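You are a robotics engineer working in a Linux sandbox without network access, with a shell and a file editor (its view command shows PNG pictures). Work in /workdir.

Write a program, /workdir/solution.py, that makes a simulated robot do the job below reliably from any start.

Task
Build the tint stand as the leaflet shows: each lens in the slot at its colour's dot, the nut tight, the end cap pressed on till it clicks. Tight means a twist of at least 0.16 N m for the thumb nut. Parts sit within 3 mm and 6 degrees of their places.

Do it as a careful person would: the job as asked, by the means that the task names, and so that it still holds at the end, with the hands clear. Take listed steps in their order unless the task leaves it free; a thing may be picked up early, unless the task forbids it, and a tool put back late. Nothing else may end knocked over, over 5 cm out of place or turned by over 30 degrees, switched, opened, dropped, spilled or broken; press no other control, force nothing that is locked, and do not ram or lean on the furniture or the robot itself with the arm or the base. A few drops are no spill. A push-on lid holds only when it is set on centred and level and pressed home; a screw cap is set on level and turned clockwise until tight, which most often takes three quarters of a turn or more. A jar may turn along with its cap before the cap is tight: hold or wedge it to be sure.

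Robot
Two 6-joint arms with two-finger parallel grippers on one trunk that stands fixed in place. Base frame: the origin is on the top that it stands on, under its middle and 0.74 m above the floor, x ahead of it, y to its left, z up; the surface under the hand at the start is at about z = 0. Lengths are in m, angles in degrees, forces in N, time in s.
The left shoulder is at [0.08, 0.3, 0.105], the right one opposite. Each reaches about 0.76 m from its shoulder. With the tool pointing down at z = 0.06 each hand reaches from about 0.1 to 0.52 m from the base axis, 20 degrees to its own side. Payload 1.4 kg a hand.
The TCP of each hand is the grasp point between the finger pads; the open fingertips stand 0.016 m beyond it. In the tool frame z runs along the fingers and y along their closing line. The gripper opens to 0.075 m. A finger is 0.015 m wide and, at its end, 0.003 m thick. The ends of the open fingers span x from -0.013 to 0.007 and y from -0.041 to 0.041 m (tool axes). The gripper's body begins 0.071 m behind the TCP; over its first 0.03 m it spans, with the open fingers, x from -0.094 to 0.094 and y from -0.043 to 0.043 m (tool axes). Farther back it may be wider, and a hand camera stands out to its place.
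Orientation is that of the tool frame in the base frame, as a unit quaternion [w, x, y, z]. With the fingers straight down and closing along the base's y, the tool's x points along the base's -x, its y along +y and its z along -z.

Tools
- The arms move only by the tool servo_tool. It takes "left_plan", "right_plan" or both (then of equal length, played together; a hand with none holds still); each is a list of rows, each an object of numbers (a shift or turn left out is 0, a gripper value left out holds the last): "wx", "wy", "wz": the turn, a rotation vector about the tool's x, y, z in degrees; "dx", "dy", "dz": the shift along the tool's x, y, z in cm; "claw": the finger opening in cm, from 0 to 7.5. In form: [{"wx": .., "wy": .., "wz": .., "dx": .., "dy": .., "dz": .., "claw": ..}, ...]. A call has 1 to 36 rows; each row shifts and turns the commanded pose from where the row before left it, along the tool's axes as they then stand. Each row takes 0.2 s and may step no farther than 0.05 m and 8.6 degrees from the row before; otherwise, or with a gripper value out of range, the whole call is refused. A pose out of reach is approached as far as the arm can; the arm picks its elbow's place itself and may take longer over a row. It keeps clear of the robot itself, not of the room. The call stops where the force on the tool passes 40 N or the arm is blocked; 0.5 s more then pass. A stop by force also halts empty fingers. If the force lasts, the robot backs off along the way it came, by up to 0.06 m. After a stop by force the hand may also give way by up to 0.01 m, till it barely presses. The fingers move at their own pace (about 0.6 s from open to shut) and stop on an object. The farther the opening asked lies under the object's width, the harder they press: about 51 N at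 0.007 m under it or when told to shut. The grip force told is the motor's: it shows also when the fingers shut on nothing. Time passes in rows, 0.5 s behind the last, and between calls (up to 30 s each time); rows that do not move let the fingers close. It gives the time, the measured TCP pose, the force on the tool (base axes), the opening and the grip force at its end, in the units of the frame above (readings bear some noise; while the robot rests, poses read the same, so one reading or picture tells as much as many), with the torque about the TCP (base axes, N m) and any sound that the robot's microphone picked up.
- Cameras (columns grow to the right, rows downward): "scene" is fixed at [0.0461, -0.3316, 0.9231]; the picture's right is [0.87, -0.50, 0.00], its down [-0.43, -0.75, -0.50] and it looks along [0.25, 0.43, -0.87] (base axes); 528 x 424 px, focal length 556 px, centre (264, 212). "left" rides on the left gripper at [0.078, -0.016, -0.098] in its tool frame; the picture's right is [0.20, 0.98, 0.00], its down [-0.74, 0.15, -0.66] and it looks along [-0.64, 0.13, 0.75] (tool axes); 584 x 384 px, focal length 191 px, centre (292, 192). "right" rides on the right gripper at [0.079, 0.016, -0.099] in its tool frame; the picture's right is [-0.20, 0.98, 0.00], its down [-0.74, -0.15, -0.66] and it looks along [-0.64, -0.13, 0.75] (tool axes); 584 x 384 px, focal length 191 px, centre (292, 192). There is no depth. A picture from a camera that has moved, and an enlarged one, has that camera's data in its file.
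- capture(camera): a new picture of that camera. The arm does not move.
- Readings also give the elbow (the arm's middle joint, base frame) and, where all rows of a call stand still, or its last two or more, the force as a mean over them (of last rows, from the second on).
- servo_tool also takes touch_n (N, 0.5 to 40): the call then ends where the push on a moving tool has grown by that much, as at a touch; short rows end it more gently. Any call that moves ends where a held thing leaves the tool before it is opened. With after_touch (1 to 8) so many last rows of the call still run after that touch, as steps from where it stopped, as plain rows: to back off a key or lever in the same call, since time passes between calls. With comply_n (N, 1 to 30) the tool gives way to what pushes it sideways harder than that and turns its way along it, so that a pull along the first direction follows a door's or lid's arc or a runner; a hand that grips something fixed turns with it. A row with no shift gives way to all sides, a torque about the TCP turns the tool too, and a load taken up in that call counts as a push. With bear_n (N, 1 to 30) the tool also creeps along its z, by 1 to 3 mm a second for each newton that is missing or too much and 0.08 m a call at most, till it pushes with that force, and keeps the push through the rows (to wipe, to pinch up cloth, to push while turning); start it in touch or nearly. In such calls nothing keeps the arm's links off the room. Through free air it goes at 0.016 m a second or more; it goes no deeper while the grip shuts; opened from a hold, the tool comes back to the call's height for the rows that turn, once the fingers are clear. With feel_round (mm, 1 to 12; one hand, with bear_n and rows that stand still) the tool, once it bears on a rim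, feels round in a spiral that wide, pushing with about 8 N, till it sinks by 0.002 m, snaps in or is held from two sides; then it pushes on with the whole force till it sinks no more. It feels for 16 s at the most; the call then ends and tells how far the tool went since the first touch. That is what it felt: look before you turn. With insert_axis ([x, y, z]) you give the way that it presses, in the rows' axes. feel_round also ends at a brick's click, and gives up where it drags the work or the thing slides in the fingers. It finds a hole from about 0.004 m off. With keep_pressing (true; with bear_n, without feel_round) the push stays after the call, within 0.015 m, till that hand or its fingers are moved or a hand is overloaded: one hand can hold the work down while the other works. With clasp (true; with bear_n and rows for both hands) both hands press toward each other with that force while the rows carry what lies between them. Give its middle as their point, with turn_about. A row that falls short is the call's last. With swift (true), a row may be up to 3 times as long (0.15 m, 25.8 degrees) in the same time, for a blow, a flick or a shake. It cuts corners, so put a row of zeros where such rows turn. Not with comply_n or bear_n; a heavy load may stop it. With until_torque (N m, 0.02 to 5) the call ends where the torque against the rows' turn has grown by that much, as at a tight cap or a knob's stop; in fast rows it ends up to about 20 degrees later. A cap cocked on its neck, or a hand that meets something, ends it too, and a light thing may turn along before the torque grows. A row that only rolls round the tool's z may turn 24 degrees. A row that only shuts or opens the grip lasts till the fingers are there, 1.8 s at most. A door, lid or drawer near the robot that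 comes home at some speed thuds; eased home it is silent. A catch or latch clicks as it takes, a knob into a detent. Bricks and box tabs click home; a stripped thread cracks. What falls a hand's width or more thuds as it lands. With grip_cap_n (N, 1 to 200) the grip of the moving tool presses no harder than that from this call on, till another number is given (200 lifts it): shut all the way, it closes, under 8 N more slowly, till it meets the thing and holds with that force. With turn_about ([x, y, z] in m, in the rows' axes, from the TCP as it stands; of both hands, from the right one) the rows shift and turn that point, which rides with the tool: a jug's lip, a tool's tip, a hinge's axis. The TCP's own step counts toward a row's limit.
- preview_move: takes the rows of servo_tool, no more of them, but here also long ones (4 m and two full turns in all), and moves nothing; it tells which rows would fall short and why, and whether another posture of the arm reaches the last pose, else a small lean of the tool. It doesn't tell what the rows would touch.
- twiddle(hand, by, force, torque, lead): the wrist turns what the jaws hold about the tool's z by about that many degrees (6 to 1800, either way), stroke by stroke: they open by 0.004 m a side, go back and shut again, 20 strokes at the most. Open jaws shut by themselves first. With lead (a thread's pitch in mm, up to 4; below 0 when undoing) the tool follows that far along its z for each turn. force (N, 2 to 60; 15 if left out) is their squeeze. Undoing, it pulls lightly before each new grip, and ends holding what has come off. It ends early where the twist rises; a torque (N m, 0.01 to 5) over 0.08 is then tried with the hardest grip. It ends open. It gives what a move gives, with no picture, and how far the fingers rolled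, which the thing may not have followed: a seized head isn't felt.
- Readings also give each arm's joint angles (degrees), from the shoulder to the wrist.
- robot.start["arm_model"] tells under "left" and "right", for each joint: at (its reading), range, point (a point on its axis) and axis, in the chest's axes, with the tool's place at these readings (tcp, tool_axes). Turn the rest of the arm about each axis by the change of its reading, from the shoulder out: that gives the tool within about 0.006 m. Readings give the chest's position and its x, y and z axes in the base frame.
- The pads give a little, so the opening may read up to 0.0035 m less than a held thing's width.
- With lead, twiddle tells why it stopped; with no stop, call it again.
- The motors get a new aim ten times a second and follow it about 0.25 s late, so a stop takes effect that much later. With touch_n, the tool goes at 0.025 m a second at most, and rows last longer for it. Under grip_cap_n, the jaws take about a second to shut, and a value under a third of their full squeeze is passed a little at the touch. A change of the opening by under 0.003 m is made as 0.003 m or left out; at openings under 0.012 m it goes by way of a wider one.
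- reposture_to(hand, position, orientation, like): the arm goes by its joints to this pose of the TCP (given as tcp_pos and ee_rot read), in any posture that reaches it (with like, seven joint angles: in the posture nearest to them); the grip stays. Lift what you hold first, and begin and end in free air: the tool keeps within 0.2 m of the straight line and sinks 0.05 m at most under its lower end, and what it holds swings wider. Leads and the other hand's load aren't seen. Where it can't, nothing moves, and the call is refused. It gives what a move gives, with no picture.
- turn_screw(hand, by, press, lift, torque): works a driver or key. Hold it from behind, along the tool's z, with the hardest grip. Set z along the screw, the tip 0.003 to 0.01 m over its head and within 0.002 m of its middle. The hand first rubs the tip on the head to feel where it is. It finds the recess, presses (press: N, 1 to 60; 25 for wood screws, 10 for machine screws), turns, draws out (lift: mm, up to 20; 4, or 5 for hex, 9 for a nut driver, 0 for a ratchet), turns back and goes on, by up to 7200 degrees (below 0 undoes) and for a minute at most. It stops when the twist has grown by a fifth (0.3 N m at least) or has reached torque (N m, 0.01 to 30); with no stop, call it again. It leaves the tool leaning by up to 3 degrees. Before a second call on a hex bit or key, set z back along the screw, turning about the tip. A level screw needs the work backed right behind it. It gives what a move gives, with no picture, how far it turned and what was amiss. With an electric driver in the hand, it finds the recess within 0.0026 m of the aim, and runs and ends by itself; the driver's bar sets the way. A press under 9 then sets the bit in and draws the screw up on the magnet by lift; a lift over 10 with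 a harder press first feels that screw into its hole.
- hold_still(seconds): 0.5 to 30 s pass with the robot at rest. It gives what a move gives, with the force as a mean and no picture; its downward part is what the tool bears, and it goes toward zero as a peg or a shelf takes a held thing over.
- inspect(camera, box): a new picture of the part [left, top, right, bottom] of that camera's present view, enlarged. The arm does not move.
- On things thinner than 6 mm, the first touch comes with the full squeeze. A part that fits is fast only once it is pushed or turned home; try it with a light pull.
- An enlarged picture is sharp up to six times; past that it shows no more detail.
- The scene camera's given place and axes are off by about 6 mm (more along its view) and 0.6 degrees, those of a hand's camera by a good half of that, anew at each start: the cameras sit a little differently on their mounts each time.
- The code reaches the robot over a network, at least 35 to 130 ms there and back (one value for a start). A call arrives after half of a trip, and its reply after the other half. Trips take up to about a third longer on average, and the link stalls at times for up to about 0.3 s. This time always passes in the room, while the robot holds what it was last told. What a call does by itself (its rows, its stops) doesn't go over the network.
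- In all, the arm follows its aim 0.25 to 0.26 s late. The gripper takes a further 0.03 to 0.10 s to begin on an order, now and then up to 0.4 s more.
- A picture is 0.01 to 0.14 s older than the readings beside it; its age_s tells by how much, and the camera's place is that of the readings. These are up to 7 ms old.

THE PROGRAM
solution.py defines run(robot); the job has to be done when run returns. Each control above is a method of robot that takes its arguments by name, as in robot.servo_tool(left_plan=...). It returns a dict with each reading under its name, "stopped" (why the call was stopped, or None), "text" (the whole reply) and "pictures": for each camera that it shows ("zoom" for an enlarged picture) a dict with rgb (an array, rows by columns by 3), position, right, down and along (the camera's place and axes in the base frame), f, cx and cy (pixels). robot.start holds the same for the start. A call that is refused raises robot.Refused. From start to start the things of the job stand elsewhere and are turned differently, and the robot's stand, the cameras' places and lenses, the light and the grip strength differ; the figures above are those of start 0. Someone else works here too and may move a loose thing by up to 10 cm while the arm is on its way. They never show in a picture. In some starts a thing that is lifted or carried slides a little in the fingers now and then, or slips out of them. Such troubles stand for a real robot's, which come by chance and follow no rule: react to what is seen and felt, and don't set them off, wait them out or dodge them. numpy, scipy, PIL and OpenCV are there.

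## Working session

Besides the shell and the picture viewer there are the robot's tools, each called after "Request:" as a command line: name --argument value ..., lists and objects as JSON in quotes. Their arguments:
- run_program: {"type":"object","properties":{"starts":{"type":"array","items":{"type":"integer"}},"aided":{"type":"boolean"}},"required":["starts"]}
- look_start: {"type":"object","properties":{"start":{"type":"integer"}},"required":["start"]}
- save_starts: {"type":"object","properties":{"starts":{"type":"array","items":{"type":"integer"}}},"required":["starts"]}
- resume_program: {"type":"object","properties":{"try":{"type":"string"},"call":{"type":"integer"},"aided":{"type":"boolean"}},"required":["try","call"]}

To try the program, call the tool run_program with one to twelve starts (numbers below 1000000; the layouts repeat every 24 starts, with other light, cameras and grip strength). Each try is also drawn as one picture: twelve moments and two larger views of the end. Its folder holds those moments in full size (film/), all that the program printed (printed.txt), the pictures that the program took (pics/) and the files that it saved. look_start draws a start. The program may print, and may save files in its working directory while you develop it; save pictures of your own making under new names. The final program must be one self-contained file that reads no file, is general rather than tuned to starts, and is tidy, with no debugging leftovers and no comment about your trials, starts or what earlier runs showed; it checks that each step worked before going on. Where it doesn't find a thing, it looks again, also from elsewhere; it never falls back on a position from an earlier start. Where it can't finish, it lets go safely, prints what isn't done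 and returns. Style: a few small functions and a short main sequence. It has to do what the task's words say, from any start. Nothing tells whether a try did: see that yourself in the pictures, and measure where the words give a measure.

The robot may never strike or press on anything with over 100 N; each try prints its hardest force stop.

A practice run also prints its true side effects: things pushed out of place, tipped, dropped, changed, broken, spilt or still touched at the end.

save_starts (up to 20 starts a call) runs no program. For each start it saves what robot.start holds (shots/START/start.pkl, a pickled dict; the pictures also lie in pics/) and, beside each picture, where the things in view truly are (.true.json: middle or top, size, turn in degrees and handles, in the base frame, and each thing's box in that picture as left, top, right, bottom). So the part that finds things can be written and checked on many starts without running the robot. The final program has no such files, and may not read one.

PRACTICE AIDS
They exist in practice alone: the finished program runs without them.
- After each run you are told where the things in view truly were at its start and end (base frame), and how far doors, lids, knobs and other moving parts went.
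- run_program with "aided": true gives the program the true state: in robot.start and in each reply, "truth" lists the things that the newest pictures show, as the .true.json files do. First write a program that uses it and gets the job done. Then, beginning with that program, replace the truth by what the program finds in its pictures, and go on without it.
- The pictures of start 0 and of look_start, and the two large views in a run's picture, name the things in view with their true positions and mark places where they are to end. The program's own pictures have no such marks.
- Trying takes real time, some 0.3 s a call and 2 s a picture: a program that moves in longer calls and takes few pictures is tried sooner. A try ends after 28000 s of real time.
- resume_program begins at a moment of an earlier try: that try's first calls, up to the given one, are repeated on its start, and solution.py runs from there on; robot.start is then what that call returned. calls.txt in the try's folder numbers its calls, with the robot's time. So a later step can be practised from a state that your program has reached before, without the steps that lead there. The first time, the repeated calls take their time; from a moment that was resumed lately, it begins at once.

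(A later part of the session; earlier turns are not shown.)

```bash
cd /workdir; cat src/h_build.py src/j_lens.py src/k_main.py
```

```text
# ---------------------------------------------------------------- parts that go on the spindle

STUD = np.array([[0, 0, SHOULDER - 0.015], [0, 0, STUD_TOP]])
LOWEST_TIP = 0.124
ON_STUD, PITCH = {"nut": 0.178, "cap": 0.189}, 1.25 * MM
FIRM_TWIST, LEAST_TWIST = 0.34, 0.28  # as read, which is with up to 0.12 N m of the wrist's friction


def facing(scene, arm):
    """The azimuth, in the stand's frame, at which an arm points straight at the stand."""
    x, y, _ = -origin(inv(scene.stand.pose()) @ arm_base(arm.side))
    return np.arctan2(y, x) / DEG


def flat_votes(picture, stand, yaws):
    """How well the upright edges of the shaft show for each direction of its flat."""
    shape, nudges, votes = SHAPES["keyed stand"], shift(np.linspace(-1.2, 1.2, 13) * MM), []
    for pose in inv(picture.arm.camera()) @ stand.pose() @ turn("z", yaws):
        eye = origin(inv(pose))[None]
        edges = shape.edges(eye)
        edges = edges[(edges[:, 2] > 0.14) & (abs(edges[:, 5]) > 0.9)]
        edges = edges[~shape.solids[1].hides(edges[:, :3], eye, -0.15 * MM)]
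        votes.append((picture.support(moved(nudges @ pose, edges), 1.2) - 0.4).sum(1).max())
    return np.array(votes)


def find_flat(scene):
    """Looks at the shaft from six sides to tell which way its flat faces."""
    stand, yaws, votes = scene.stand, np.arange(0, 360, 4), 0
    for arm in scene.arms:
        arm.grip(0.075)
        for aside in -35, 0, 35:
            travel(scene, arm, arm.reading(stand.pose() @ grasps(stand.shape, facing(scene, arm) + aside) @ shift(z=-0.075)))
            confirm(scene, arm, stand)
            votes = votes + flat_votes(scene.zoom(arm, apply(stand.pose(), STUD), 0.005), stand, yaws)
        park(scene, arm)
    note("flat lead", votes.max() - votes[abs((yaws - yaws[votes.argmax()] + 180) % 360 - 180) > 15].max())
    scene.belief.put(stand, None, lambda x: stand.pose(x) @ turn("z", yaws[votes.argmax()]), spread(0.5, 0, 0, 2))
    stand.shape = SHAPES["keyed stand"]


def clear_station(scene):
    """A spot for the stand that both arms reach well; parts that are in the way are moved off."""
    spots, parts = grid((0.225, -0.03), (0.251, 0.031), 0.005), scene.all(*DOTS, *SMALL_TONES)
    gaps = [free_gap(scene, spots, [(part.solids()[:1], 0.078 if part.kind in ("collar", "large tier") else 0.115)]) for part in parts]
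    gaps = [np.minimum(gap, free_gap(scene, STATION[None] / 2, [(part.solids()[:1], 0.03)])) for part, gap in zip(parts, gaps)]
    fixed = free_gap(scene, spots, [(thing.solids()[:1], 0.13) for thing in scene.all("rack", "leaflet")])
    best = ((np.array(gaps) < 0).sum(0) - 100 * np.minimum(fixed, 0) + 40 * norm(spots - STATION, axis=1)).argmin()
    note("station", spots[best], fixed[best], [str(p) for p, gap in zip(parts, gaps) if gap[best] < 0])
    for part, gap in zip(parts, gaps):
        if gap[best] < 0:
            carry_to(scene, part, vacant_place(scene, part))
    return spots[best]


def set_up_stand(scene, stand):
    """Puts the stand between the arms, squarely turned, so that they reach every slot."""
    station = clear_station(scene)
    for _ in range(4):
        keyed = stand.shape is SHAPES["keyed stand"]
        if keyed or norm(origin(stand.pose())[:2] - station) > 0.03:
            carry_to(scene, stand, shift(*station), np.arange(-180, 180, 90) if keyed else AZIMUTHS)
        find_flat(scene)
        note("stand at", origin(stand.pose()), bearing(stand.pose()))
        if norm(origin(stand.pose())[:2] - station) < 0.008 and abs((bearing(stand.pose()) + 45) % 90 - 45) < 5:
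            return
    raise Trouble("the stand does not stay squarely")


def spindle(scene):
    """The stand and the parts threaded on it."""
    return [scene.stand, *scene.children(scene.stand)]


def stack(scene):
    return [thing for thing in scene.found() if thing.root() is scene.stand]


def height_of(scene, part):
    return origin(inv(scene.stand.pose()) @ part.pose())[2]


def seat_of(scene, part):
    """The height at which a part rests on those threaded before it."""
    return PLATE + sum(round(other.shape.height, 3) for other in scene.children(scene.stand) if other is not part)


def fetch_part(scene, part, places, yaws):
    """Picks a part with an arm that can take it to these places, after moving it to where one can."""
    for relays_left in 2, 1, 0:
        try:
            arm, grasp, _ = plan(scene, part, places, yaws, LEANS[:1] if upright(part) else SIDEWAYS, spindle(scene))
            break
        except Trouble:
            if not relays_left:
                raise
            carry_to(scene, part, vacant_place(scene, part))
    pick(scene, arm, part, grasp)


def bring_over_stud(scene, part, lowest):
    """Takes a part to above the stud; gives the arm and the part's turn in the stand's frame."""
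    places = [scene.stand.pose() @ shift(z=z) for z in (STUD_TOP + 0.012, lowest)]
    yaws = np.zeros(1) if part.kind in DOTS else AZIMUTHS
    if part.parent not in scene.arms:
        fetch_part(scene, part, places, yaws)
    arm, turns = part.parent, turn("z", yaws)
    scores = rate_tools(scene, arm, part, [arm.tool_for(place @ turns) for place in places], spindle(scene))
    turned = turns[best_of(scores, f"bring the {part} over the stud")]
    travel(scene, arm, arm.reading(arm.tool_for(places[0] @ turned)))
    return arm, turned


def line_up(scene, arm, base, place, marks):
    """Brings the held part to a place in the frame of a base, looking with both cameras at it and at marks of the base."""
    part = arm.held
    scene.belief.loosen(part.slot, IN_HAND / 2)
    for _ in range(4):
        around = np.r_[apply(base.pose(), marks), apply(part.pose(), part.shape.corners)]
        seen = [look(scene, eye, base, part, around=around) for eye in (arm, scene.other(arm))]
        if not all(any(results) for results in zip(*seen)):
            check_hold(scene, arm)
            confirm(scene, scene.other(arm), base)
        off = norm(origin(base.pose() @ place) - origin(part.pose()))
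        note("line up", (untwist(inv(base.pose() @ place) @ part.pose()) * np.repeat([1000, 1 / DEG], 3)).round(1))
        arm.reach(arm.tool_for(base.pose() @ place), 0.008, 0.8 * MM)
        if off < 0.004:
            return


def goes_down(scene, arm, place, depth):
    """Lowers the held part from a place in the stand's frame; goes back up if that is blocked."""
    start = scene.stand.pose() @ place
    short = arm.push(arm.tool_for(start), arm.tool_for(shift(z=-depth) @ start), stride=0.004)
    note("down", origin(place), short * 1000, arm.reply[arm.name + "_wrist_force"])
    if short[2] < -1.6 * MM:
        arm.push(arm.tool_for(start))
    return short[2] >= -1.6 * MM


def leave_on_spindle(scene, arm, part, place, doubt):
    """Lets go of a part and checks that it has come to this place in the stand's frame."""
    scene.belief.put(part, scene.stand, place, doubt)
    scene.belief.loosen(scene.stand.slot, NUDGED / 2)
    let_go(arm, part)
    seen = look_twice(scene, part)
    park(scene, arm)
    if not any(seen + look_twice(scene, part)):
        part.lose()
        raise Trouble(f"the {part} is not seen on its seat")


def thread(scene, part):
    """Slides a part onto the spindle, as far as the hand can go with it, and lets it run down to its seat."""
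    stand, seat = scene.stand, seat_of(scene, part)
    if part.parent is stand:
        return
    lens_tops = [height_of(scene, lens) + lens.shape.height + 0.009 for lens in scene.all("lens") if lens.root() is stand]
    lowest = max(max([LOWEST_TIP, *lens_tops]) - part.shape.grip, seat + 0.002)
    arm, turned = bring_over_stud(scene, part, lowest)
    aside = 1.3 * MM if part.kind in DOTS else 0
    for attempt in range(7):
        place = shift(*[aside, 0] + scene.random.normal(0, 0.3 * MM * attempt, 2), STUD_TOP + 0.005) @ turned
        line_up(scene, arm, stand, place, STUD)
        if goes_down(scene, arm, place, 0.014):
            break
    else:
        raise Trouble(f"the {part} does not go over the stud")
    arm.reach(arm.tool_for(stand.pose() @ shift(aside, 0, SHOULDER + 0.005) @ turned), 0.006, 0.002)
    for attempt in range(14):
        dither = twist(scene.random.normal(0, min(attempt, 4) * spread(0.25, 0, 0, 1.2)))
        if goes_down(scene, arm, shift(z=SHOULDER + 0.004) @ dither @ turned, 0.012):
            break
    else:
        raise Trouble(f"the {part} does not go over the shaft")
    arm.push(arm.tool_for(stand.pose() @ shift(z=lowest) @ turned), stride=0.006)
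    note("slid", height_of(scene, part) - lowest, arm.reply[arm.name + "_wrist_force"])
    leave_on_spindle(scene, arm, part, shift(z=seat) @ turned, spread(0.3, 0.3, 0.3, 3))


# ---------------------------------------------------------------- nut and cap

def press_onto_stud(scene, part, force):
    """Feels a close-fitting part onto the stud; gives the arm and whether it clicked."""
    stand, height = scene.stand, ON_STUD[part.kind]
    arm, turned = bring_over_stud(scene, part, height)
    hover = shift(z=STUD_TOP + 0.004) @ turned
    for _ in range(5):
        line_up(scene, arm, stand, hover, STUD)
        arm.push(arm.tool_for(stand.pose() @ shift(z=-0.003) @ hover), stride=0.004)
        heard = arm.feel_down(force, 4)
        scene.belief.loosen(arm.wobble, 2 * WOBBLE)
        look_twice(scene, stand, part, around=apply(stand.pose(), STUD))
        off = origin(inv(stand.pose()) @ part.pose()) - [0, 0, height]
        note("FELT", off * 1000, heard, arm.reply["stopped"])
        if norm(off[:2]) < 0.005 and off[2] < 0.004:
            return arm, heard
        arm.push(arm.tool_for(shift(z=STUD_TOP + 0.004 - height - off[2]) @ part.pose()))
    raise Trouble(f"the {part} does not go onto the stud")


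def grip_nut(scene, arm, nut, step):
    """Swings the open fingers back round the nut and grips it; gives the rows of a clockwise stroke."""
    azimuths = facing(scene, arm) + np.arange(54, -55, -step)
    sinking = height_of(scene, nut) + PITCH * (azimuths - azimuths[0]) / 360
    tools = scene.stand.pose() @ shift(z=sinking) @ grasps(nut.shape, azimuths)
    behind = -bearing(arm.pose() @ inv(tools[0]))
    back = azimuths[0] - behind * (1 - eased(abs(behind) / 7)[:, 0])
    arm.play(arm.reading(scene.stand.pose() @ shift(z=sinking[0]) @ grasps(nut.shape, back)))
    arm.rebase()
    arm.grip(0)
    if abs(arm.width - nut.shape.width + MM) > 0.003:
        raise Trouble("missed the nut")
    return arm.reading(tools[1:])


def stroke(scene, arm, nut, carefully):
    """Turns the nut by one stroke; tells whether it resisted or, when done carefully, whether it is tight."""
    rows, start, twists = grip_nut(scene, arm, nut, 3 if carefully else 6), arm.pose(), [0]
    if carefully:
        for row in rows:
            arm.play(row[None])
            twists.append(arm.reply[arm.name + "_ft_torque"][2])
            if min(twists[-2:]) > FIRM_TWIST:
                break
        firm = np.minimum(twists[1:], twists[:-1]).max() > LEAST_TWIST
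    else:
        firm = arm.play(rows, rest=1, until_torque=0.15)
    turned = -bearing(arm.pose() @ inv(start))
    note("stroke", firm, turned, arm.width, arm.reply[arm.name + "_ft_torque"], arm.reply[arm.name + "_wrist_force"], twists)
    arm.grip(0.04)
    scene.belief.put(nut, scene.stand, shift(z=height_of(scene, nut) - PITCH * turned / 360), spread(0.2, 0.7, 0.5, 0))
    scene.belief.loosen(scene.stand.slot, spread(0.4, 0, 0, 0.5))
    return firm


def reach_round(scene, part):
    """Brings the open fingers of the nearer hand round a part that sits on the stud."""
    arm = scene.nearest_arm(origin(part.pose()))
    tool = lambda: scene.stand.pose() @ shift(z=height_of(scene, part)) @ grasps(part.shape, facing(scene, arm))
    arm.grip(0.04)
    travel(scene, arm, arm.reading(tool() @ part.shape.back))
    look_twice(scene, scene.stand, part, around=apply(scene.stand.pose(), STUD))
    arm.reach(tool())
    return arm


def screw_on(scene, nut):
    """Starts the nut on its thread and turns it down until it is tight on the drum."""
    if nut.parent is not scene.stand:
        arm, _ = press_onto_stud(scene, nut, 6)
        leave_on_spindle(scene, arm, nut, shift(z=ON_STUD["nut"]), spread(0.3, 2, 1, 0))
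    arm = reach_round(scene, nut)
    for count in range(45):
        tight = stroke(scene, arm, nut, False) and stroke(scene, arm, nut, True)
        if tight or count % 3 == 0:
            look(scene, arm, nut)
            note("H", height_of(scene, nut))
        if tight:
            break
    let_go(arm, nut, 0.04)
    park(scene, arm)
    if not tight or height_of(scene, nut) > seat_of(scene, nut) + 0.0025:
        raise Trouble("the nut does not come down tight")


def press_on(scene, cap):
    """Presses the cap onto the stud until it clicks."""
    if cap.parent is scene.stand:
        arm, heard = reach_round(scene, cap), False
        arm.grip(0)
    else:
        arm, heard = press_onto_stud(scene, cap, 28)
    heard = arm.feel_down(30, 1) or heard or arm.feel_down(30, 2)
    leave_on_spindle(scene, arm, cap, shift(z=ON_STUD["cap"]), spread(0.3, 1.5, 1, 0))
    note("cap at", height_of(scene, cap), heard)
    if not heard:
        raise Trouble("the cap did not click")


# ---------------------------------------------------------------- lenses

LENS_GRASPS = grasps(SHAPES["lens"], 0, np.array([28, 14, 35, 42, 0, 54, -14]))
SWAYS, RELEASE = [0, -5, 5], 0.0135
DIPS = [(9.5, 7.5), (-9.5, 7.5), (9.5, 3), (-9.5, 3), (9.5, -2), (-9.5, -2)]


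def slot_places(tier, colour):
    """The poses, in a tier's frame, of a lens in the free slots of this colour, either way round."""
    slots = spokes(tier.kind)[np.array(DOTS[tier.kind]) == colour] @ shift(SLOT_RADIUS[tier.kind], 0, PLATE - SLOT_DEPTH)
    return [slot @ turn("z", way) for slot in slots for way in (90, -90)]


def leaning(slot, dip, share, along, across, height):
    """A lens over its slot (in mm), leaning by a share of a dip: to one end of its tab and outward."""
    (pitch, roll), inward = dip, np.sign(inv(slot)[..., 1, 3])
    corner = shift(0.009 * np.sign(pitch))
    lean = corner @ turn("y", share * pitch) @ turn("x", share * inward * roll) @ inv(corner)
    return slot @ shift(np.sign(pitch) * along * MM, -np.sign(roll) * inward * across * MM, height * MM) @ lean


def free_slots(scene, lens, tier):
    taken = [origin(other.place) for other in scene.children(tier) if other is not lens]
    return np.array([slot for slot in slot_places(tier, lens.colour) if all(norm(origin(slot) - spot) > 0.01 for spot in taken)])


def rate_slots(scene, arm, lens, tier, slots, grasp):
    """How well the arm can seat a lens, held by this grasp, with each dip at each pose."""
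    dipped = np.vstack([tier.pose() @ leaning(slots, dip, 1, 0, 0, 10) @ grasp for dip in DIPS])
    seated = np.tile(tier.pose() @ slots @ grasp, (len(DIPS), 1, 1))
    others = [thing for thing in stack(scene) if thing not in (tier, lens)]
    return rate_tools(scene, arm, lens, [dipped, seated], [tier], others).reshape(len(DIPS), -1) + np.array(DIPS)[:, 1:] / 5


def rate_leans(scene, arm, lens, tier, slots):
    """How well the arm can seat a lens that it holds by each of the usual grasps."""
    return np.array([rate_slots(scene, arm, lens, tier, slots, grasp).max() - 0.2 * k for k, grasp in enumerate(LENS_GRASPS)])


def fetch_lens(scene, lens, tier, slots):
    """Picks a lens, if possible with the arm, from the side and at the lean that suit one of its slots too.

    A lens has play in its rack, so a hand at the end of its reach may sway it a little."""
    sways = np.array([turn("x", sway) @ turn("z", way) for sway in SWAYS for way in (0, 180)])
    scores = np.array([[rate_tools(scene, arm, lens, [lens.seat() @ sways @ grasp], [lens.parent]) + merit - np.abs(SWAYS).repeat(2) / 4
                        for grasp, merit in zip(LENS_GRASPS, rate_leans(scene, arm, lens, tier, slots))] for arm in scene.arms])
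    if scores.max() == -np.inf:
        return pick_anyhow(scene, lens)
    a, k, s = best_of(scores, f"move the {lens}")
    note("lens choice", a, k, SWAYS[s // 2], scores.max().round(1))
    pick(scene, scene.arms[a], lens, LENS_GRASPS[k], sways[s])


def choose_slot(scene, lens, tier, slots):
    """Gives the slot and the dips that suit the held lens, after passing it between the hands if need be."""
    for _ in range(4):
        arm, grasp, lens.shape = lens.parent, inv(lens.pose()) @ lens.parent.pose(), SHAPES["lens"]
        scores = rate_slots(scene, arm, lens, tier, slots, grasp)
        if abs(grasp[1, 1]) > 0.9 and grasp[2, 2] < -0.5 and scores.max() > -np.inf:
            k = scores.max(0).argmax()
            return slots[k], [DIPS[d] for d in np.argsort(-scores[:, k])[:2] if scores[d, k] > -np.inf]
        merits = rate_leans(scene, scene.other(arm), lens, tier, slots)
        hand_over(scene, lens, np.r_[LENS_GRASPS, turn("z", 180) @ LENS_GRASPS], np.r_[merits, merits])
    raise Trouble(f"no pose to seat the {lens}")


def slips_in(scene, arm, tier, slot, dip, doubt):
    """Dips a corner of the tab into the slot, feels for its wall and its end, rights the lens and pushes it home.

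    Lifts it again if it stayed out."""
    lens, aim = arm.held, slot @ shift(*scene.random.normal(0, doubt, 2))
    scene.belief.loosen(tier.slot, spread(0.2, 0.1, 0.2, 1.5))
    line_up(scene, arm, tier, leaning(aim, dip, 1, -2.5, -1.2, 15), apply(slot, lens.shape.corners))
    steps = [(1, -2.5, -1.2, 8.3), (1, -2.5, 1.4, 8.3), (1, -1.5, 0, 8), (1, 2.5, 0, 8), (0.6, 2, 0, 4.5), (0, 0, 0, 0)]
    arm.push(*[arm.tool_for(tier.pose() @ leaning(aim, dip, *step)) for step in steps], stride=0.002)
    scene.belief.loosen(tier.slot, spread(0.2, 0.3, 0.5, 1.5))
    scene.belief.loosen(arm.wobble, 2 * WOBBLE)
    look_twice(scene, tier, lens, around=apply(lens.pose(), lens.shape.corners))
    inside = origin(inv(tier.pose() @ slot) @ lens.pose())[2] < 2.5 * MM
    note("PECK", dip, untwist(inv(tier.pose() @ slot) @ lens.pose()) * np.repeat([1000, 1 / DEG], 3), arm.reply[arm.name + "_wrist_force"])
    if not inside:
        arm.push(arm.tool_for(tier.pose() @ slot @ shift(z=0.018)))
    scene.belief.loosen(arm.wobble, 2 * WOBBLE)
    return inside


def square_tier(scene, arm, tier):
    """Turns a tier, by the held lens in its slot, back to the middle of its play on the shaft."""
    for _ in range(3):
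        stand = scene.stand.pose()
        back = turn("z", -bearing(inv(stand) @ tier.pose()))
        note("square", bearing(back))
        if abs(bearing(back)) < 1.4:
            return
        arm.step(before=stand @ back @ inv(stand))
        scene.belief.put(tier, scene.stand, lambda x: back @ tier.place @ twist(x[..., tier.slot]), SPUN)
        look_twice(scene, tier, around=apply(arm.held.pose(), arm.held.shape.corners))


def seat_lens(scene, lens):
    """Takes a lens to the slot at its colour's dot."""
    tier = next(tier for tier in scene.all(*DOTS) if lens.colour in DOTS[tier.kind])
    slots, lens.shape = free_slots(scene, lens, tier), SHAPES["lens"]
    if lens.parent not in scene.arms:
        fetch_lens(scene, lens, tier, slots)
    slot, dips = choose_slot(scene, lens, tier, slots)
    arm = lens.parent
    note("lens choice dips", dips)
    travel(scene, arm, arm.reading(arm.tool_for(tier.pose() @ leaning(slot, dips[0], 1, -2.5, 0, 26))))
    if not any(slips_in(scene, arm, tier, slot, dips[n % len(dips)], min(0.15 * n, 0.7) * MM) for n in range(8)):
        raise Trouble(f"the {lens} does not go into its slot")
    square_tier(scene, arm, tier)
    scene.belief.put(lens, tier, slot, SEATED)
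    let_go(arm, lens, RELEASE)
    seen = look_twice(scene, tier, lens, around=apply(lens.pose(), lens.shape.corners))[1]
    park(scene, arm)
    if not (seen or look_twice(scene, lens)[0]):
        lens.lose()
        raise Trouble(f"the {lens} is not seen in its slot")
    off = untwist(inv(tier.pose() @ slot) @ lens.pose())
    note("SEATED", seen, off * np.repeat([1000, 1 / DEG], 3))
    if norm(off[:3]) > 2.5 * MM or norm(off[3:]) > 8 * DEG:
        raise Trouble(f"the {lens} does not sit right")


# ---------------------------------------------------------------- the job

LEAFLET = [(set_up_stand, "stand"), (thread, "collar"), (thread, "large tier"),
           *[(seat_lens, colour) for colour in ("blue", "teal", "green", "yellow", "pink", "purple", "orange", "red")],
           (thread, "spacer"), (thread, "small tier"),
           *[(seat_lens, colour) for colour in ("brown", "brown", "grey", "grey")],
           (thread, "spacer"), (thread, "drum"), (screw_on, "nut"), (press_on, "cap")]


def over_spindle(scene, point):
    return scene.stand.known() and norm((point - origin(scene.stand.pose()))[:2]) < 0.015


def withdraw(scene, arm):
    """Takes a hand clear of whatever it was working on."""
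    part = arm.held
    if not arm.empty():
        threaded = part is not scene.stand and over_spindle(scene, origin(part.pose()))
        arm.step(before=shift(z=max(STUD_TOP + 0.01 - height_of(scene, part), 0) if threaded else 0.015))
        return
    if part:
        part.lose()
        arm.held = None
    if origin(arm.pose())[2] < 0.22:
        arm.grip(min(arm.width + 0.01, 0.075))
        arm.step(after=shift(z=-0.04))


def check_stand(scene):
    """Looks where the stand is now, in ever wider circles, and whether a lost part has run down its spindle."""
    stand = scene.stand
    for doubt in 1, 8, 25:
        scene.belief.loosen(stand.slot, doubt * NUDGED)
        around = apply(stand.pose(), rod(0.08 + 0.003 * doubt, 0, STUD_TOP).corners)
        if any(look_twice(scene, *spindle(scene)[2::-1], around=around)):
            break
    for part in missing(scene):
        if part.kind != "lens" and over_spindle(scene, part.lost_at):
            scene.belief.put(part, stand, shift(z=ON_STUD.get(part.kind) or seat_of(scene, part)), spread(0.3, 2, 1, 3))
            if not look_twice(scene, part)[0]:
                part.lose()


def clear_hands(scene, keep=()):
    """Sets down what the hands hold, unless it is of a kind to keep, and parks the arms, as far as that works."""
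    for arm in scene.arms:
        with suppress(Trouble):
            withdraw(scene, arm)
            if arm.held and arm.held.kind not in keep:
                put_aside(scene, arm)
    for arm in scene.arms:
        with suppress(Trouble):
            park(scene, arm)


def recover(scene):
    """Frees the hands and finds again what has been lost."""
    clear_hands(scene, keep=["lens"])
    if any(arm.held and arm.empty() or arm.held is scene.stand for arm in scene.arms):
        raise Trouble("cannot free the hands")
    if scene.stand.shape is SHAPES["keyed stand"]:
        check_stand(scene)
    survey(scene)
    for lens in scene.all("lens"):
        if not lens.known():
            find_lens(scene, lens)


def get_ready(scene):
    wake(scene)
    survey(scene, thorough=True)
    name_lenses(scene)


def persist(scene, step, *parts):
    """Tries a step, and again after tidying up, a few times."""
    for scene.troubles in range(6):
        try:
            if scene.troubles:
                recover(scene)
            return step(scene, *parts)
        except Trouble as trouble:
            note("!! trouble", trouble)
            reason = trouble
    raise Trouble(reason)


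def run(robot):
    scene, done = Scene(robot), []
    try:
        persist(scene, get_ready)
        for step, name in LEAFLET:
            part = next(thing for thing in scene.things if name in (thing.kind, thing.colour) and thing not in done)
            persist(scene, step, part)
            done.append(part)
            note("DONE", part, scene, done)
        print("The tint stand is built.")
    except Trouble as trouble:
        clear_hands(scene)
        print(f"Stopped: {trouble}. Not done: {', '.join(name for _, name in LEAFLET[len(done):])}.")
```

```bash
cd /workdir; ls runs/055_start53; grep -E '!!|SEATED|DONE|inject|INJECT' runs/055_start53/log.txt | cut -c1-170 | head -70
```

```text
calls.txt
ck_1072.pkl
ck_1104.pkl
ck_172.pkl
ck_205.pkl
ck_257.pkl
ck_288.pkl
ck_325.pkl
ck_351.pkl
ck_384.pkl
ck_420.pkl
ck_468.pkl
ck_494.pkl
ck_616.pkl
ck_701.pkl
ck_732.pkl
ck_763.pkl
ck_795.pkl
ck_834.pkl
ck_863.pkl
ck_894.pkl
ck_922.pkl
film
film.png
log.txt
ov
pics
plays.jsonl
printed.txt
solution.py
[172 283s] CHECKPOINT 172 DONE stand real 325 cpu 30
[205 339s] CHECKPOINT 205 DONE collar real 391 cpu 33
[257 435s] CHECKPOINT 257 DONE large tier real 513 cpu 37
[288 484s] SEATED True [-0.1191 -0.1375  0.0423 -0.0045 -0.5312  0.7693] [('spind', 2.0), ('large', 2.0)] [0]
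[288 484s] CHECKPOINT 288 DONE blue lens real 580 cpu 40
[325 554s] SEATED True [ 0.0748 -0.116   0.0305  0.9878  0.2744  1.1464] [('spind', 2.0), ('large', 3.0)] [0, 0]
[325 554s] CHECKPOINT 325 DONE teal lens real 677 cpu 50
[351 593s] SEATED True [ 0.0264  0.1529  0.0456 -0.1815  0.1324  0.2447] [('spind', 2.0), ('large', 2.0)] [0, 0, 0]
[351 593s] CHECKPOINT 351 DONE green lens real 732 cpu 53
[384 650s] SEATED True [ 0.0094  0.1733  0.0484 -0.3428  0.0253 -0.9027] [('spind', 2.0), ('large', 4.0)] [0, 4, 0, 0]
[384 650s] CHECKPOINT 384 DONE yellow lens real 808 cpu 56
[420 719s] SEATED True [-0.031   0.2803  0.0516 -0.7289 -0.1375 -0.2893] [('spind', 2.0), ('large', 3.0)] [0, 0, 0, 0]
[420 719s] CHECKPOINT 420 DONE pink lens real 908 cpu 65
[468 800s] SEATED True [-0.0344 -0.0409  0.0244 -0.0662 -0.1456  1.3405] [('spind', 2.0), ('large', 3.0)] [0, 0, 0, 0, 0, 0]
[468 800s] CHECKPOINT 468 DONE purple lens real 1036 cpu 70
[494 844s] SEATED True [ 0.0326  0.1494  0.0395 -0.0404  0.1302 -0.0352] [('spind', 2.0), ('large', 3.0)] [0, 0, 0, 0, 0, 0]
[494 844s] CHECKPOINT 494 DONE orange lens real 1099 cpu 73
[506 862s] !! INJECT red lens
[508 865s] !! trouble injected slip
[616 1134s] SEATED True [0.1508 0.0632 0.1118 0.4596 0.1524 0.9241] [('spind', 2.0), ('large', 3.0)] [0, 0, 0, 0, 0, 0, 0]
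[616 1134s] CHECKPOINT 616 DONE red lens real 1433 cpu 93
[625 1146s] !! INJECT spacer
[628 1153s] !! trouble injected slip
[701 1302s] CHECKPOINT 701 DONE spacer real 1631 cpu 120
[732 1354s] CHECKPOINT 732 DONE small tier real 1688 cpu 123
[763 1401s] SEATED True [ 0.0194 -0.1115  0.0161  0.0194  0.0955 -1.4388] [('spind', 2.0), ('large', 3.0), ('small', 3.0), ('tier ', -110.0)] [0, 0, 0, 0, 0, 0, 0]
[763 1401s] CHECKPOINT 763 DONE brown lens real 1759 cpu 127
[795 1448s] SEATED True [-0.0323 -0.0187  0.0346 -0.0167 -0.1439  0.1293] [('spind', 2.0), ('large', 3.0), ('small', 3.0), ('tier ', -110.0)] [0, 0, 0, 0, 0, 0, 0, 0]
[795 1448s] CHECKPOINT 795 DONE brown lens real 1828 cpu 130
[834 1515s] SEATED True [-0.0696 -0.0011  0.037  -0.0416 -0.3057 -1.7435] [('spind', 2.0), ('large', 3.0), ('small', 3.0), ('tier ', -111.0)] [0, 0, 0, 0, 0, 0, 0, 0, 0]
[834 1515s] CHECKPOINT 834 DONE grey lens real 1915 cpu 137
[863 1577s] SEATED True [ 0.1321 -0.0466  0.024   0.0489  0.46    1.2757] [('spind', 2.0), ('large', 3.0), ('small', 1.0)] [0, 0, 0, 0, 0, 0, 0, 0, 0, 0, 0]
[863 1577s] CHECKPOINT 863 DONE grey lens real 1988 cpu 145
[894 1624s] CHECKPOINT 894 DONE spacer real 2045 cpu 147
[922 1669s] CHECKPOINT 922 DONE drum real 2106 cpu 150
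[1072 2090s] CHECKPOINT 1072 DONE nut real 2874 cpu 158
[1104 2159s] CHECKPOINT 1104 DONE cap real 3005 cpu 163
```

```bash
cd /workdir; cat dev/inject.py; cat dev/harness.py
```

```text
import sys; sys.path.insert(0,'/workdir/dev')
from harness import *
def run(robot):
    rng=np.random.default_rng(int(robot.start['left_tcp_pos'][2]*1e4)+int(robot.start['right_tcp_pos'][0]*1e4))
    robot=begin(robot,9000); scene=Scene(robot); done=[]
    lens_steps=[i for i,(s,n) in enumerate(LEAFLET) if s.__name__=='seat_lens']
    targets={int(rng.choice(lens_steps)),int(rng.choice([11,17,18,19,20]))}
    note('targets',[LEAFLET[i][1] for i in targets])
    _pick=tint.pick; armed=[None]
    def pick(scene,arm,thing,*a):
        _pick(scene,arm,thing,*a)
        if thing is armed[0]:
            armed[0]=None; note('!! INJECT',thing)
            if thing.kind!='lens':
                c=shift(*origin(thing.pose())); arm.step(before=shift(z=.01)@c@turn('z',arm.q[0])@turn('x',rng.choice([-48,48]))@turn('z',-arm.q[0])@inv(c))
            arm.servo([{'claw':100*opening(thing)}]); arm.servo([{'claw':0}])
            raise Trouble('injected slip')
    tint.pick=pick
    tint.persist(scene,tint.get_ready)
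    for i,(step,name) in enumerate(LEAFLET):
        part=next(t for t in scene.things if name in (t.kind,t.colour) and t not in done)
        armed[0]=part if i in targets else None
        try: tint.persist(scene,step,part)
        except Trouble as e:
            print('FAILED',name,'injected' if i in targets else 'natural',e); note('!! FAILED',name); tint.clear_hands(scene)
            if part.kind!='lens': return
            for a in scene.arms:
                if a.held: a.held=None; a.grip(.02)
            scene.things.remove(part)
        done.append(part); note('DONE',part,scene,done)
    print('end')
"""dev harness: logs, overlays, checkpoints"""
import sys,os,pickle,time,json,traceback
sys.path.insert(0,'/workdir/dev')
os.environ['OMP_NUM_THREADS']='1'; os.environ['OPENBLAS_NUM_THREADS']='1'
import tint; from tint import *
from mot import watchdog
cv2.setNumThreads(1)
np.set_printoptions(precision=4,suppress=True,linewidth=200)
LOG=None; G={'n':0,'t':0,'truth':[],'pic':0,'t0':time.time(),'scene':None}
def note(*a):
    if a[0]=='DONE':
        a[2].done=a[3]; checkpoint(a[2],'DONE '+str(a[1]))
        if a[1].kind!='lens': note('   stack',[(t['name'],t['centre'],t['yaw'],t['tilt']) for t in G['truth'] if t['name'] in('spindle base','large tier','small tier')])
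        return
    if a[0] in('H','square','SEATED'): a=a+([(t['name'][:5],t['yaw']) for t in G['truth'] if t['name'] in('spindle base','large tier','small tier','name drum','tier spacer') and abs(t['centre'][1])<.03],[t['tilt'] for t in G['truth'] if t['name']=='sample lens' and t['centre'][2]>.05])
    print('[%d %.0fs]'%(G['n'],G['t']),*a,file=LOG,flush=True)
tint.note=note
NAMES={'stand':'spindle base','collar':'foot collar','large tier':'large tier','small tier':'small tier','lens':'sample lens','spacer':'tier spacer','drum':'name drum','nut':'thumb nut','cap':'end cap','rack':'sample holder'}
def centre(thing,x=None):
    return apply(thing.pose(x),np.array([[0,0,thing.shape.height/2]]))[0]
def truth_of(thing,x=None):
    c=centre(thing,x); T=[t for t in G['truth'] if NAMES.get(thing.kind,'?') in t['name']]
    return min(T,key=lambda t:norm(np.array(t['centre'])-c)) if T else None
def terr(thing,x=None):
    t=truth_of(thing,x)
    if t is None: return ''
    return 'err %s dyaw %.0f tilt %s z %s'%(((centre(thing,x)-t['centre'])*1000).round(1),(bearing(thing.pose(x))-t['yaw']+90+180)%360-180,t['tilt'],t['foot_top_z'])
class Wrap:
    def __init__(s,robot): s._r=robot; s.start=robot.start; s.Refused=robot.Refused
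    def __getattr__(s,name):
        f=getattr(s._r,name)
        def call(**k):
            r=f(**k); G['n']+=1; G['t']=r.get('time',G['t'])
            if r.get('truth') is not None: G['truth']=r['truth']
            h=[l for l in r.get('text','').split('\n') if 'heard' in l]
            if h: note(*h)
            return r
        return call
def draw(scene,picture,thing,x,text):
    im=picture.rgb.copy()
    e=scene.visible_edges(picture,thing,x); u=picture.pixels(apply(inv(picture.arm.camera(x))@thing.pose(x),e[:,:3]))
    for a in u.round().astype(int): cv2.circle(im,tuple(a.tolist()),1,(0,255,0),-1)
    cv2.putText(im,text,(4,20),0,.6,(255,0,0),2); return im
_fit=Scene.fit
def fit(scene,picture,thing,*a):
    before=thing.pose()
    q,x,P=_fit(scene,picture,thing,*a)
    if thing in scene.things and (q or 0)>(.4 if G.get('survey') else -1):
        G['pic']+=1; name='%04d_%03d_%s'%(G['n'],G['pic'],thing.kind.replace(' ','_'))
        note('  fit',picture.arm.name,thing,q and round(q,2),'moved',(untwist(inv(before)@thing.pose(x))*np.repeat([1000,1/DEG],3)).round(1),terr(thing,x))
        if q is not None:
            cv2.imwrite('ov/'+name+'.jpg',draw(scene,picture,thing,x,'%d %s %.2f'%(G['n'],thing,q))[...,::-1])
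            if G.get('raw'): pickle.dump(dict(rgb=picture.rgb,f=picture.f,c=picture.centre,cam=picture.arm.camera(x),pose=thing.pose(x),kind=thing.kind),open('ov/'+name+'.pkl','wb'))
    return q,x,P
Scene.fit=fit
_play=Arm.play
def play(arm,path,*a,**k):
    a0=arm.aim
    try: return _play(arm,path,*a,**k)
    finally:
        with open('plays.jsonl','a') as f: f.write(json.dumps(dict(n=G['n'],side=arm.side,a0=a0.tolist(),aim=arm.aim.tolist(),cmd=inverse(arm.side,arm.sent).tolist(),q=arm.q.tolist(),h=arm.heading.tolist(),tag=G.get('tag'),F=arm.reply[arm.name+'_wrist_force'],ja=arm.reply[arm.name+'_joint angles'],el=arm.reply[arm.name+'_elbow'],pos=arm.reply[arm.name+'_tcp_pos'],rot=arm.reply[arm.name+'_ee_rot']))+'\n')
Arm.play=play
def traced(name,quiet=False):
    f=getattr(tint,name)
    def g(*a,**k):
        note(name,*[str(getattr(v,'name',v)) for v in a if isinstance(v,(Thing,Arm,str))])
        old=G.get('survey'); G['survey']=quiet or old
        try: return f(*a,**k)
        except Trouble as e: note('!! Trouble in',name,e); raise
        finally: G['survey']=old
    setattr(tint,name,g)
def checkpoint(scene,tag,extra=None):
    R=[a.robot for a in scene.arms]; rep=[a.reply for a in scene.arms]
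    for a in scene.arms: a.robot=None; a.reply={k:v for k,v in a.reply.items() if k!='pictures'}
    pickle.dump((scene,G['n'],extra),open('ck_%d.pkl'%G['n'],'wb')); note('CHECKPOINT',G['n'],tag,'real %.0f cpu %.0f'%(time.time()-G['t0'],time.process_time()))
    for a,r,p in zip(scene.arms,R,rep): a.robot=r; a.reply=p
def restore(robot,path):
    scene,n,extra=pickle.load(open(path,'rb')); G['n']=n
    for a in scene.arms: a.robot=robot
    scene.troubles=0
    for t in scene.things:
        t.shape=SHAPES['keyed stand' if t.kind=='stand' and len(t.shape.marks)>2 else t.kind]
    return scene
def begin(robot,sec):
    global LOG
    watchdog(sec); LOG=open('log.txt','w'); os.makedirs('ov',exist_ok=True)
    for n in ('pick','set_down','park','carry_to','thread','seat_lens','screw_on','press_on','recover','put_aside','find_flat','find_lens','hand_over','pick_anyhow','examine','check_stand','clear_hands','stand_up'):
        if hasattr(tint,n): traced(n)
    traced('survey',True)
    return Wrap(robot)

def go_on(robot,path):
    scene=restore(robot,path); done=scene.done
    for step,name in LEAFLET[len(done):]:
        part=next(t for t in scene.things if name in (t.kind,t.colour) and t not in done)
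        tint.persist(scene,step,part); done.append(part); note('DONE',part,scene,done)
```

```bash
cd /workdir; sed -n '/^\[506 /,/^\[616 /p' runs/055_start53/log.txt | grep -v '  fit' | cut -c1-200 | head -50; sed -n '/^\[616 /,/^\[732 /p' runs/055_start53/log.txt | cut -c1-200 | head -70
```

```text
[506 862s] !! INJECT red lens
[508 865s] !! trouble injected slip
[508 865s] recover
[508 865s] clear_hands
[510 868s] park left
[511 870s] park right
[512 877s] check_stand
[514 877s] survey
[514 877s] find_lens red lens
[529 925s] park left
[544 975s] park right
[545 979s] spot [ 0.515  -0.445   0.0406] 32.696084656834856
[545 979s] examine red lens
[552 998s] searched 0.48566255 [ 0.5116 -0.4374  0.0324]
[552 998s] park right
[553 1004s] pick_anyhow red lens
[553 1004s] anyhow [np.float64(-inf), np.float64(-inf), np.float64(-inf), np.float64(-2.4)] [ 0.0016  0.      0.0044  0.     -0.2443  0.    ]
[553 1004s] pick right red lens
[562 1021s] hand_over red lens
[562 1021s] handing right 0.004 [-0.005   0.      0.0507  0.      2.6529  0.    ] [ 11.8507 -23.7681 144.5293 -48.7044  62.5945  33.0482] 17.78548428666732
[565 1033s] pick left red lens
[574 1049s] park right
[577 1061s] lens choice dips [(-9.5, 7.5), (9.5, 7.5)]
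[581 1070s] line up [ 1.   2.1 11.4  0.2 -1.3  0.6]
[586 1076s] line up [-1.5  0.7 -0.2  0.1  0.1  0. ]
[593 1091s] PECK (-9.5, 7.5) [-1.2495  1.6448  5.2192 -3.2557 -1.1774 -2.9921] [-0.7, -4.4, 8.7]
[596 1094s] line up [ 1.5  0.8 -1.2 -5.6 -9.4  0.7]
[601 1107s] PECK (9.5, 7.5) [ 2.4393  3.491   1.8586 -0.0219 -0.4952 -0.3801] [0.9, -3.9, 8.1]
[601 1107s] square -3.061607961378467 [('spind', 2.0), ('large', 6.0)] [151, 1, 1, 1, 1, 1, 1, 1]
[604 1110s] square -2.5828084643719103 [('spind', 2.0), ('large', 5.0)] [152, 1, 1, 1, 1, 1, 1, 1]
[607 1112s] square -1.4017364574140994 [('spind', 2.0), ('large', 4.0)] [152, 1, 1, 1, 1, 1, 1, 1]
[614 1118s] park left
[616 1134s] SEATED True [0.1508 0.0632 0.1118 0.4596 0.1524 0.9241] [('spind', 2.0), ('large', 3.0)] [0, 0, 0, 0, 0, 0, 0]
[616 1134s] SEATED True [0.1508 0.0632 0.1118 0.4596 0.1524 0.9241] [('spind', 2.0), ('large', 3.0)] [0, 0, 0, 0, 0, 0, 0]
[616 1134s] CHECKPOINT 616 DONE red lens real 1433 cpu 93
[616 1134s] pick right spacer
[619 1138s]   fit right spacer 0.98 moved [ 0. -0.  0. -0. -0. -0.] err [-7.2 -7.8 -0.1] dyaw -46 tilt 0 z [0.0, 0.028]
[621 1141s]   fit right spacer 0.97 moved [ 0.   0.1  0.  -0.  -0.  -0. ] err [-7.2 -7.7 -0.1] dyaw -46 tilt 0 z [0.0, 0.028]
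[625 1146s]   fit right spacer 0.9 moved [ 0.7 -0.1  1.1 -0.2  0.1 -0. ] 
[625 1146s] !! INJECT spacer
[628 1153s] !! trouble injected slip
[628 1153s] recover
[628 1153s] clear_hands
[630 1156s] park left
[631 1158s] park right
[632 1164s] check_stand
[633 1164s]   fit left collar None moved [-0.  0.  0.  0.  0.  0.] err [ 1.8 -6.3  0.8] dyaw -37 tilt 0 z [0.014, 0.028]
[633 1164s]   fit left large tier 0.9 moved [-0.8  0.4 -0.4 -0.  -0.3 -0.3] err [ 2.7 -5.6  0.9] dyaw -1 tilt 0 z [0.028, 0.058]
[633 1164s]   fit left stand 0.7 moved [ 0.1  0.4  0.  -0.  -0.  -0. ] err [ 3.2 -5.7 -0.1] dyaw -0 tilt 0 z [0.0, 0.199]
[634 1164s]   fit right collar None moved [ 0.  0.  0.  0. -0. -0.] err [ 2.5 -5.5  0.8] dyaw -37 tilt 0 z [0.014, 0.028]
[634 1164s]   fit right large tier 0.92 moved [ 0.5 -0.3 -0.   0.  -0.1 -0.1] err [ 2.7 -6.   0.8] dyaw -1 tilt 0 z [0.028, 0.058]
[634 1164s]   fit right stand 0.75 moved [ 0.1  0.1 -0.  -0.   0.   0.1] err [ 3.  -6.3 -0.1] dyaw -0 tilt 0 z [0.0, 0.199]
[634 1164s] survey
[639 1176s]   fit left rack 0.85 moved [-0.  -0.1 -0.  -0.  -0.  -0. ] 
[640 1176s]   fit left stand 0.93 moved [ 0.5 -0.4  0.  -0.  -0.   0.2] err [ 2.7 -6.8 -0.1] dyaw -0 tilt 0 z [0.0, 0.199]
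[641 1176s] small [0.501 0.632 0.   ] {('spacer', None): 0.24, ('cap', None): 0.18, ('spacer', 0): 0.17, ('spacer', 30): 0.2, ('spacer', 60): 0.27, ('spacer', 90): 0.31, ('spacer', 120): 0.33, ('space
[644 1183s]   fit left small tier 0.98 moved [-0.  0.  0. -0.  0. -0.] err [-3.7 -6.5  0.1] dyaw -2 tilt 0 z [0.0, 0.03]
[645 1183s]   fit left rack 0.91 moved [ 0.  -0.2 -0.  -0.  -0.  -0. ] 
[646 1183s]   fit left stand 0.94 moved [ 0.  -0.2  0.  -0.   0.  -0. ] err [ 2.8 -6.8 -0.1] dyaw -0 tilt 0 z [0.0, 0.199]
[647 1183s]   fit left collar 0.57 moved [ -9.4 -13.6   0.1   0.   -0.    0. ] err [ -22.5 -244.3  -14.1] dyaw -99 tilt 0 z [0.014, 0.028]
[647 1183s]   fit left cap 0.76 moved [-12.   -0.8   0.    0.   -0.    0. ] 
[647 1183s] small [ 0.227 -0.222  0.   ] {('collar', None): 0.23, ('drum', None): 0.16, ('cap', None): 0.22, ('spacer', 60): 0.21, ('spacer', 90): -0.0, ('spacer', 210): 0.19, ('spacer', 240): 0.18, (
[648 1183s]   fit left collar 0.49 moved [  5.1 -10.2   0.    0.    0.    0. ] err [ -70.6 -229.4  -14.1] dyaw -99 tilt 0 z [0.014, 0.028]
[648 1183s]   fit left spacer 0.5 moved [ -4.8 -12.7   0.1   0.   -0.    0. ] err [-89.9 186.7   4. ] dyaw 26 tilt 90 z [-0.004, 0.025]
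[648 1183s]   fit left cap 0.47 moved [ 1.9 -8.2  0.   0.   0.   0. ] 
[648 1183s]   fit left spacer 0.53 moved [ -0.  -10.4   2.1  28.   -0.    0. ] err [-86.5 178.    1. ] dyaw 12 tilt 90 z [-0.004, 0.025]
[648 1183s]   fit left spacer 0.53 moved [-0.  -8.3 -4.  47.6 -0.  -0. ] err [-85.  174.6   1. ] dyaw 32 tilt 90 z [-0.004, 0.025]
[648 1183s]   fit left spacer 0.51 moved [ -0.   -0.6 -11.7 -35.9  -0.   -0. ] err [-86.3 178.8   1. ] dyaw 164 tilt 90 z [-0.004, 0.025]
[648 1183s]   fit left spacer 0.5 moved [ -0.    7.9  -2.4 -16.5   0.    0. ] err [-83.9 183.1   1. ] dyaw 34 tilt 90 z [-0.004, 0.025]
[648 1183s]   fit left spacer 0.48 moved [ -0.    6.5   3.1 -20.3  -0.    0. ] err [-83.1 184.    1. ] dyaw -114 tilt 90 z [-0.004, 0.025]
[648 1183s]   fit left spacer 0.41 moved [-0.   0.8  5.4 -4.2  0.  -0. ] err [-88.  189.4   1. ] dyaw 88 tilt 90 z [-0.004, 0.025]
[648 1183s] small [ 0.164 -0.21   0.   ] {('collar', None): 0.29, ('spacer', None): 0.17, ('drum', None): 0.24, ('spacer', 0): 0.21, ('spacer', 30): 0.2, ('spacer', 60): 0.23, ('spacer', 120): 0.08, (
[652 1202s] small [0.471 0.642 0.   ] {('spacer', None): 0.19, ('cap', None): 0.12, ('spacer', 0): 0.23, ('spacer', 30): 0.28, ('spacer', 60): 0.31, ('spacer', 90): 0.33, ('spacer', 120): 0.33, ('spac
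[653 1202s]   fit left spacer 0.42 moved [ -0.   -5.6  -2.7 -59.7  -0.    0. ] err [-159.3  793.6    1. ] dyaw 86 tilt 90 z [-0.004, 0.025]
[653 1202s]   fit left spacer 0.48 moved [ -0.   -0.7  -1.4 -28.8   0.   -0. ] err [-154.5  793.2    1. ] dyaw -80 tilt 90 z [-0.004, 0.025]
[653 1202s]   fit left spacer 0.47 moved [-0.   6.9  0.4 -0.5 -0.   0. ] err [-154.8  793.2    1. ] dyaw 116 tilt 90 z [-0.004, 0.025]
[653 1202s]   fit left spacer 0.42 moved [-0.  -3.  11.1 13.7 -0.   0. ] err [-160.2  793.     1. ] dyaw -131 tilt 90 z [-0.004, 0.025]
[653 1202s] small [0.104 0.387 0.   ] {('spacer', None): 0.21, ('spacer', 30): 0.23, ('spacer', 60): 0.33, ('spacer', 90): 0.34, ('spacer', 120): 0.13, ('spacer', 150): 0.16, ('spacer', 180): 0.28, ('
[653 1202s] park left
[659 1225s]   fit right small tier 0.98 moved [ 0.1  0.   0.  -0.   0.   0. ] err [-3.6 -6.5  0.2] dyaw -2 tilt 0 z [0.0, 0.03]
[660 1225s]   fit right rack 0.82 moved [-1.1 -0.7 -0.  -0.   0.   0.1] 
[661 1225s]   fit right stand 0.88 moved [-0.  -0.1  0.  -0.  -0.  -0.5] err [ 2.7 -6.7 -0.1] dyaw -1 tilt 0 z [0.0, 0.199]
[664 1230s]   fit right small tier 0.96 moved [-0.  0. -0. -0. -0.  0.] err [-3.7 -6.4  0.2] dyaw -2 tilt 0 z [0.0, 0.03]
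[665 1230s]   fit right rack 0.86 moved [ 0.1 -0.   0.  -0.  -0.  -0. ] 
[666 1230s]   fit right stand 0.91 moved [ 0.3 -0.2 -0.  -0.  -0.  -0.4] err [ 2.6 -6.9 -0.1] dyaw -1 tilt 0 z [0.0, 0.199]
[670 1243s]   fit right small tier 0.97 moved [ 0.1 -0.   0.  -0.   0.  -0. ] err [-3.6 -6.5  0.2] dyaw -2 tilt 0 z [0.0, 0.03]
[671 1243s]   fit right rack 0.92 moved [-0.4 -0.1 -0.   0.  -0.   0. ] 
[672 1243s]   fit right spacer 0.53 moved [0.1 2.6 0.  0.  0.  0. ] err [-1.8 -6.8  3.9] dyaw 26 tilt 90 z [-0.004, 0.025]
[672 1243s]   fit right drum 0.42 moved [-0.9  3.5  0.  -0.  -0.   0. ] 
[672 1243s]   fit right nut 0.57 moved [-1.7  6.4  0.  -0.  -0.   0. ] 
[672 1243s]   fit right cap 0.43 moved [ 4.9  7.4 -0.  -0.   0.   0. ] 
[672 1243s]   fit right spacer 0.91 moved [-0.   6.9 -3.1 27.1 -0.   0. ] err [-7.1 -8.7  1. ] dyaw 12 tilt 90 z [-0.004, 0.025]
[672 1243s]   fit right spacer 0.64 moved [  0.   -1.8   5.3 -30.3   0.   -0. ] err [-2.2 -3.1  1. ] dyaw -109 tilt 90 z [-0.004, 0.025]
[672 1243s]   fit right spacer 0.68 moved [ 0.   0.3  5.6 -4.3  0.   0. ] err [-0.9 -3.8  1. ] dyaw -92 tilt 90 z [-0.004, 0.025]
[672 1243s]   fit right spacer 0.67 moved [-0.   4.1  6.8 24.9  0.   0. ] err [-0.8 -3.8  1. ] dyaw -76 tilt 90 z [-0.004, 0.025]
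[672 1243s]   fit right spacer 0.86 moved [  0.   -3.7   5.1 -32.4   0.    0. ] err [-7.2 -8.6  1. ] dyaw -18 tilt 90 z [-0.004, 0.025]
[672 1243s]   fit right spacer 0.88 moved [-0.   1.1  4.3 -2.7  0.   0. ] err [-7.1 -8.7  1. ] dyaw -3 tilt 90 z [-0.004, 0.025]
[672 1243s]   fit right spacer 0.89 moved [-0.   5.7  6.  27.   0.   0. ] err [-7.1 -8.7  1. ] dyaw 12 tilt 90 z [-0.004, 0.025]
[672 1243s]   fit right spacer 0.88 moved [-0.   8.9  9.9 56.8  0.   0. ] err [-7.  -8.7  1. ] dyaw 28 tilt 90 z [-0.004, 0.025]
[672 1243s]   fit right spacer 0.66 moved [-0.  -1.7 -6.6  1.6 -0.   0. ] err [-1.  -2.5  1. ] dyaw -95 tilt 90 z [-0.004, 0.025]
[672 1243s]   fit right spacer 0.6 moved [-0.  -0.5 -4.2 26.9 -0.   0. ] err [-9.3 -3.6  1. ] dyaw -77 tilt 90 z [-0.004, 0.025]
[672 1243s]   fit right spacer 0.89 moved [ -0.  -11.1  -0.9 -32.3  -0.   -0. ] err [-7.2 -8.5  1. ] dyaw -18 tilt 90 z [-0.004, 0.025]
[672 1243s]   fit right spacer 0.91 moved [-0.  -2.4 -4.4 -2.6 -0.  -0. ] err [-7.2 -8.6  1. ] dyaw -3 tilt 90 z [-0.004, 0.025]
```

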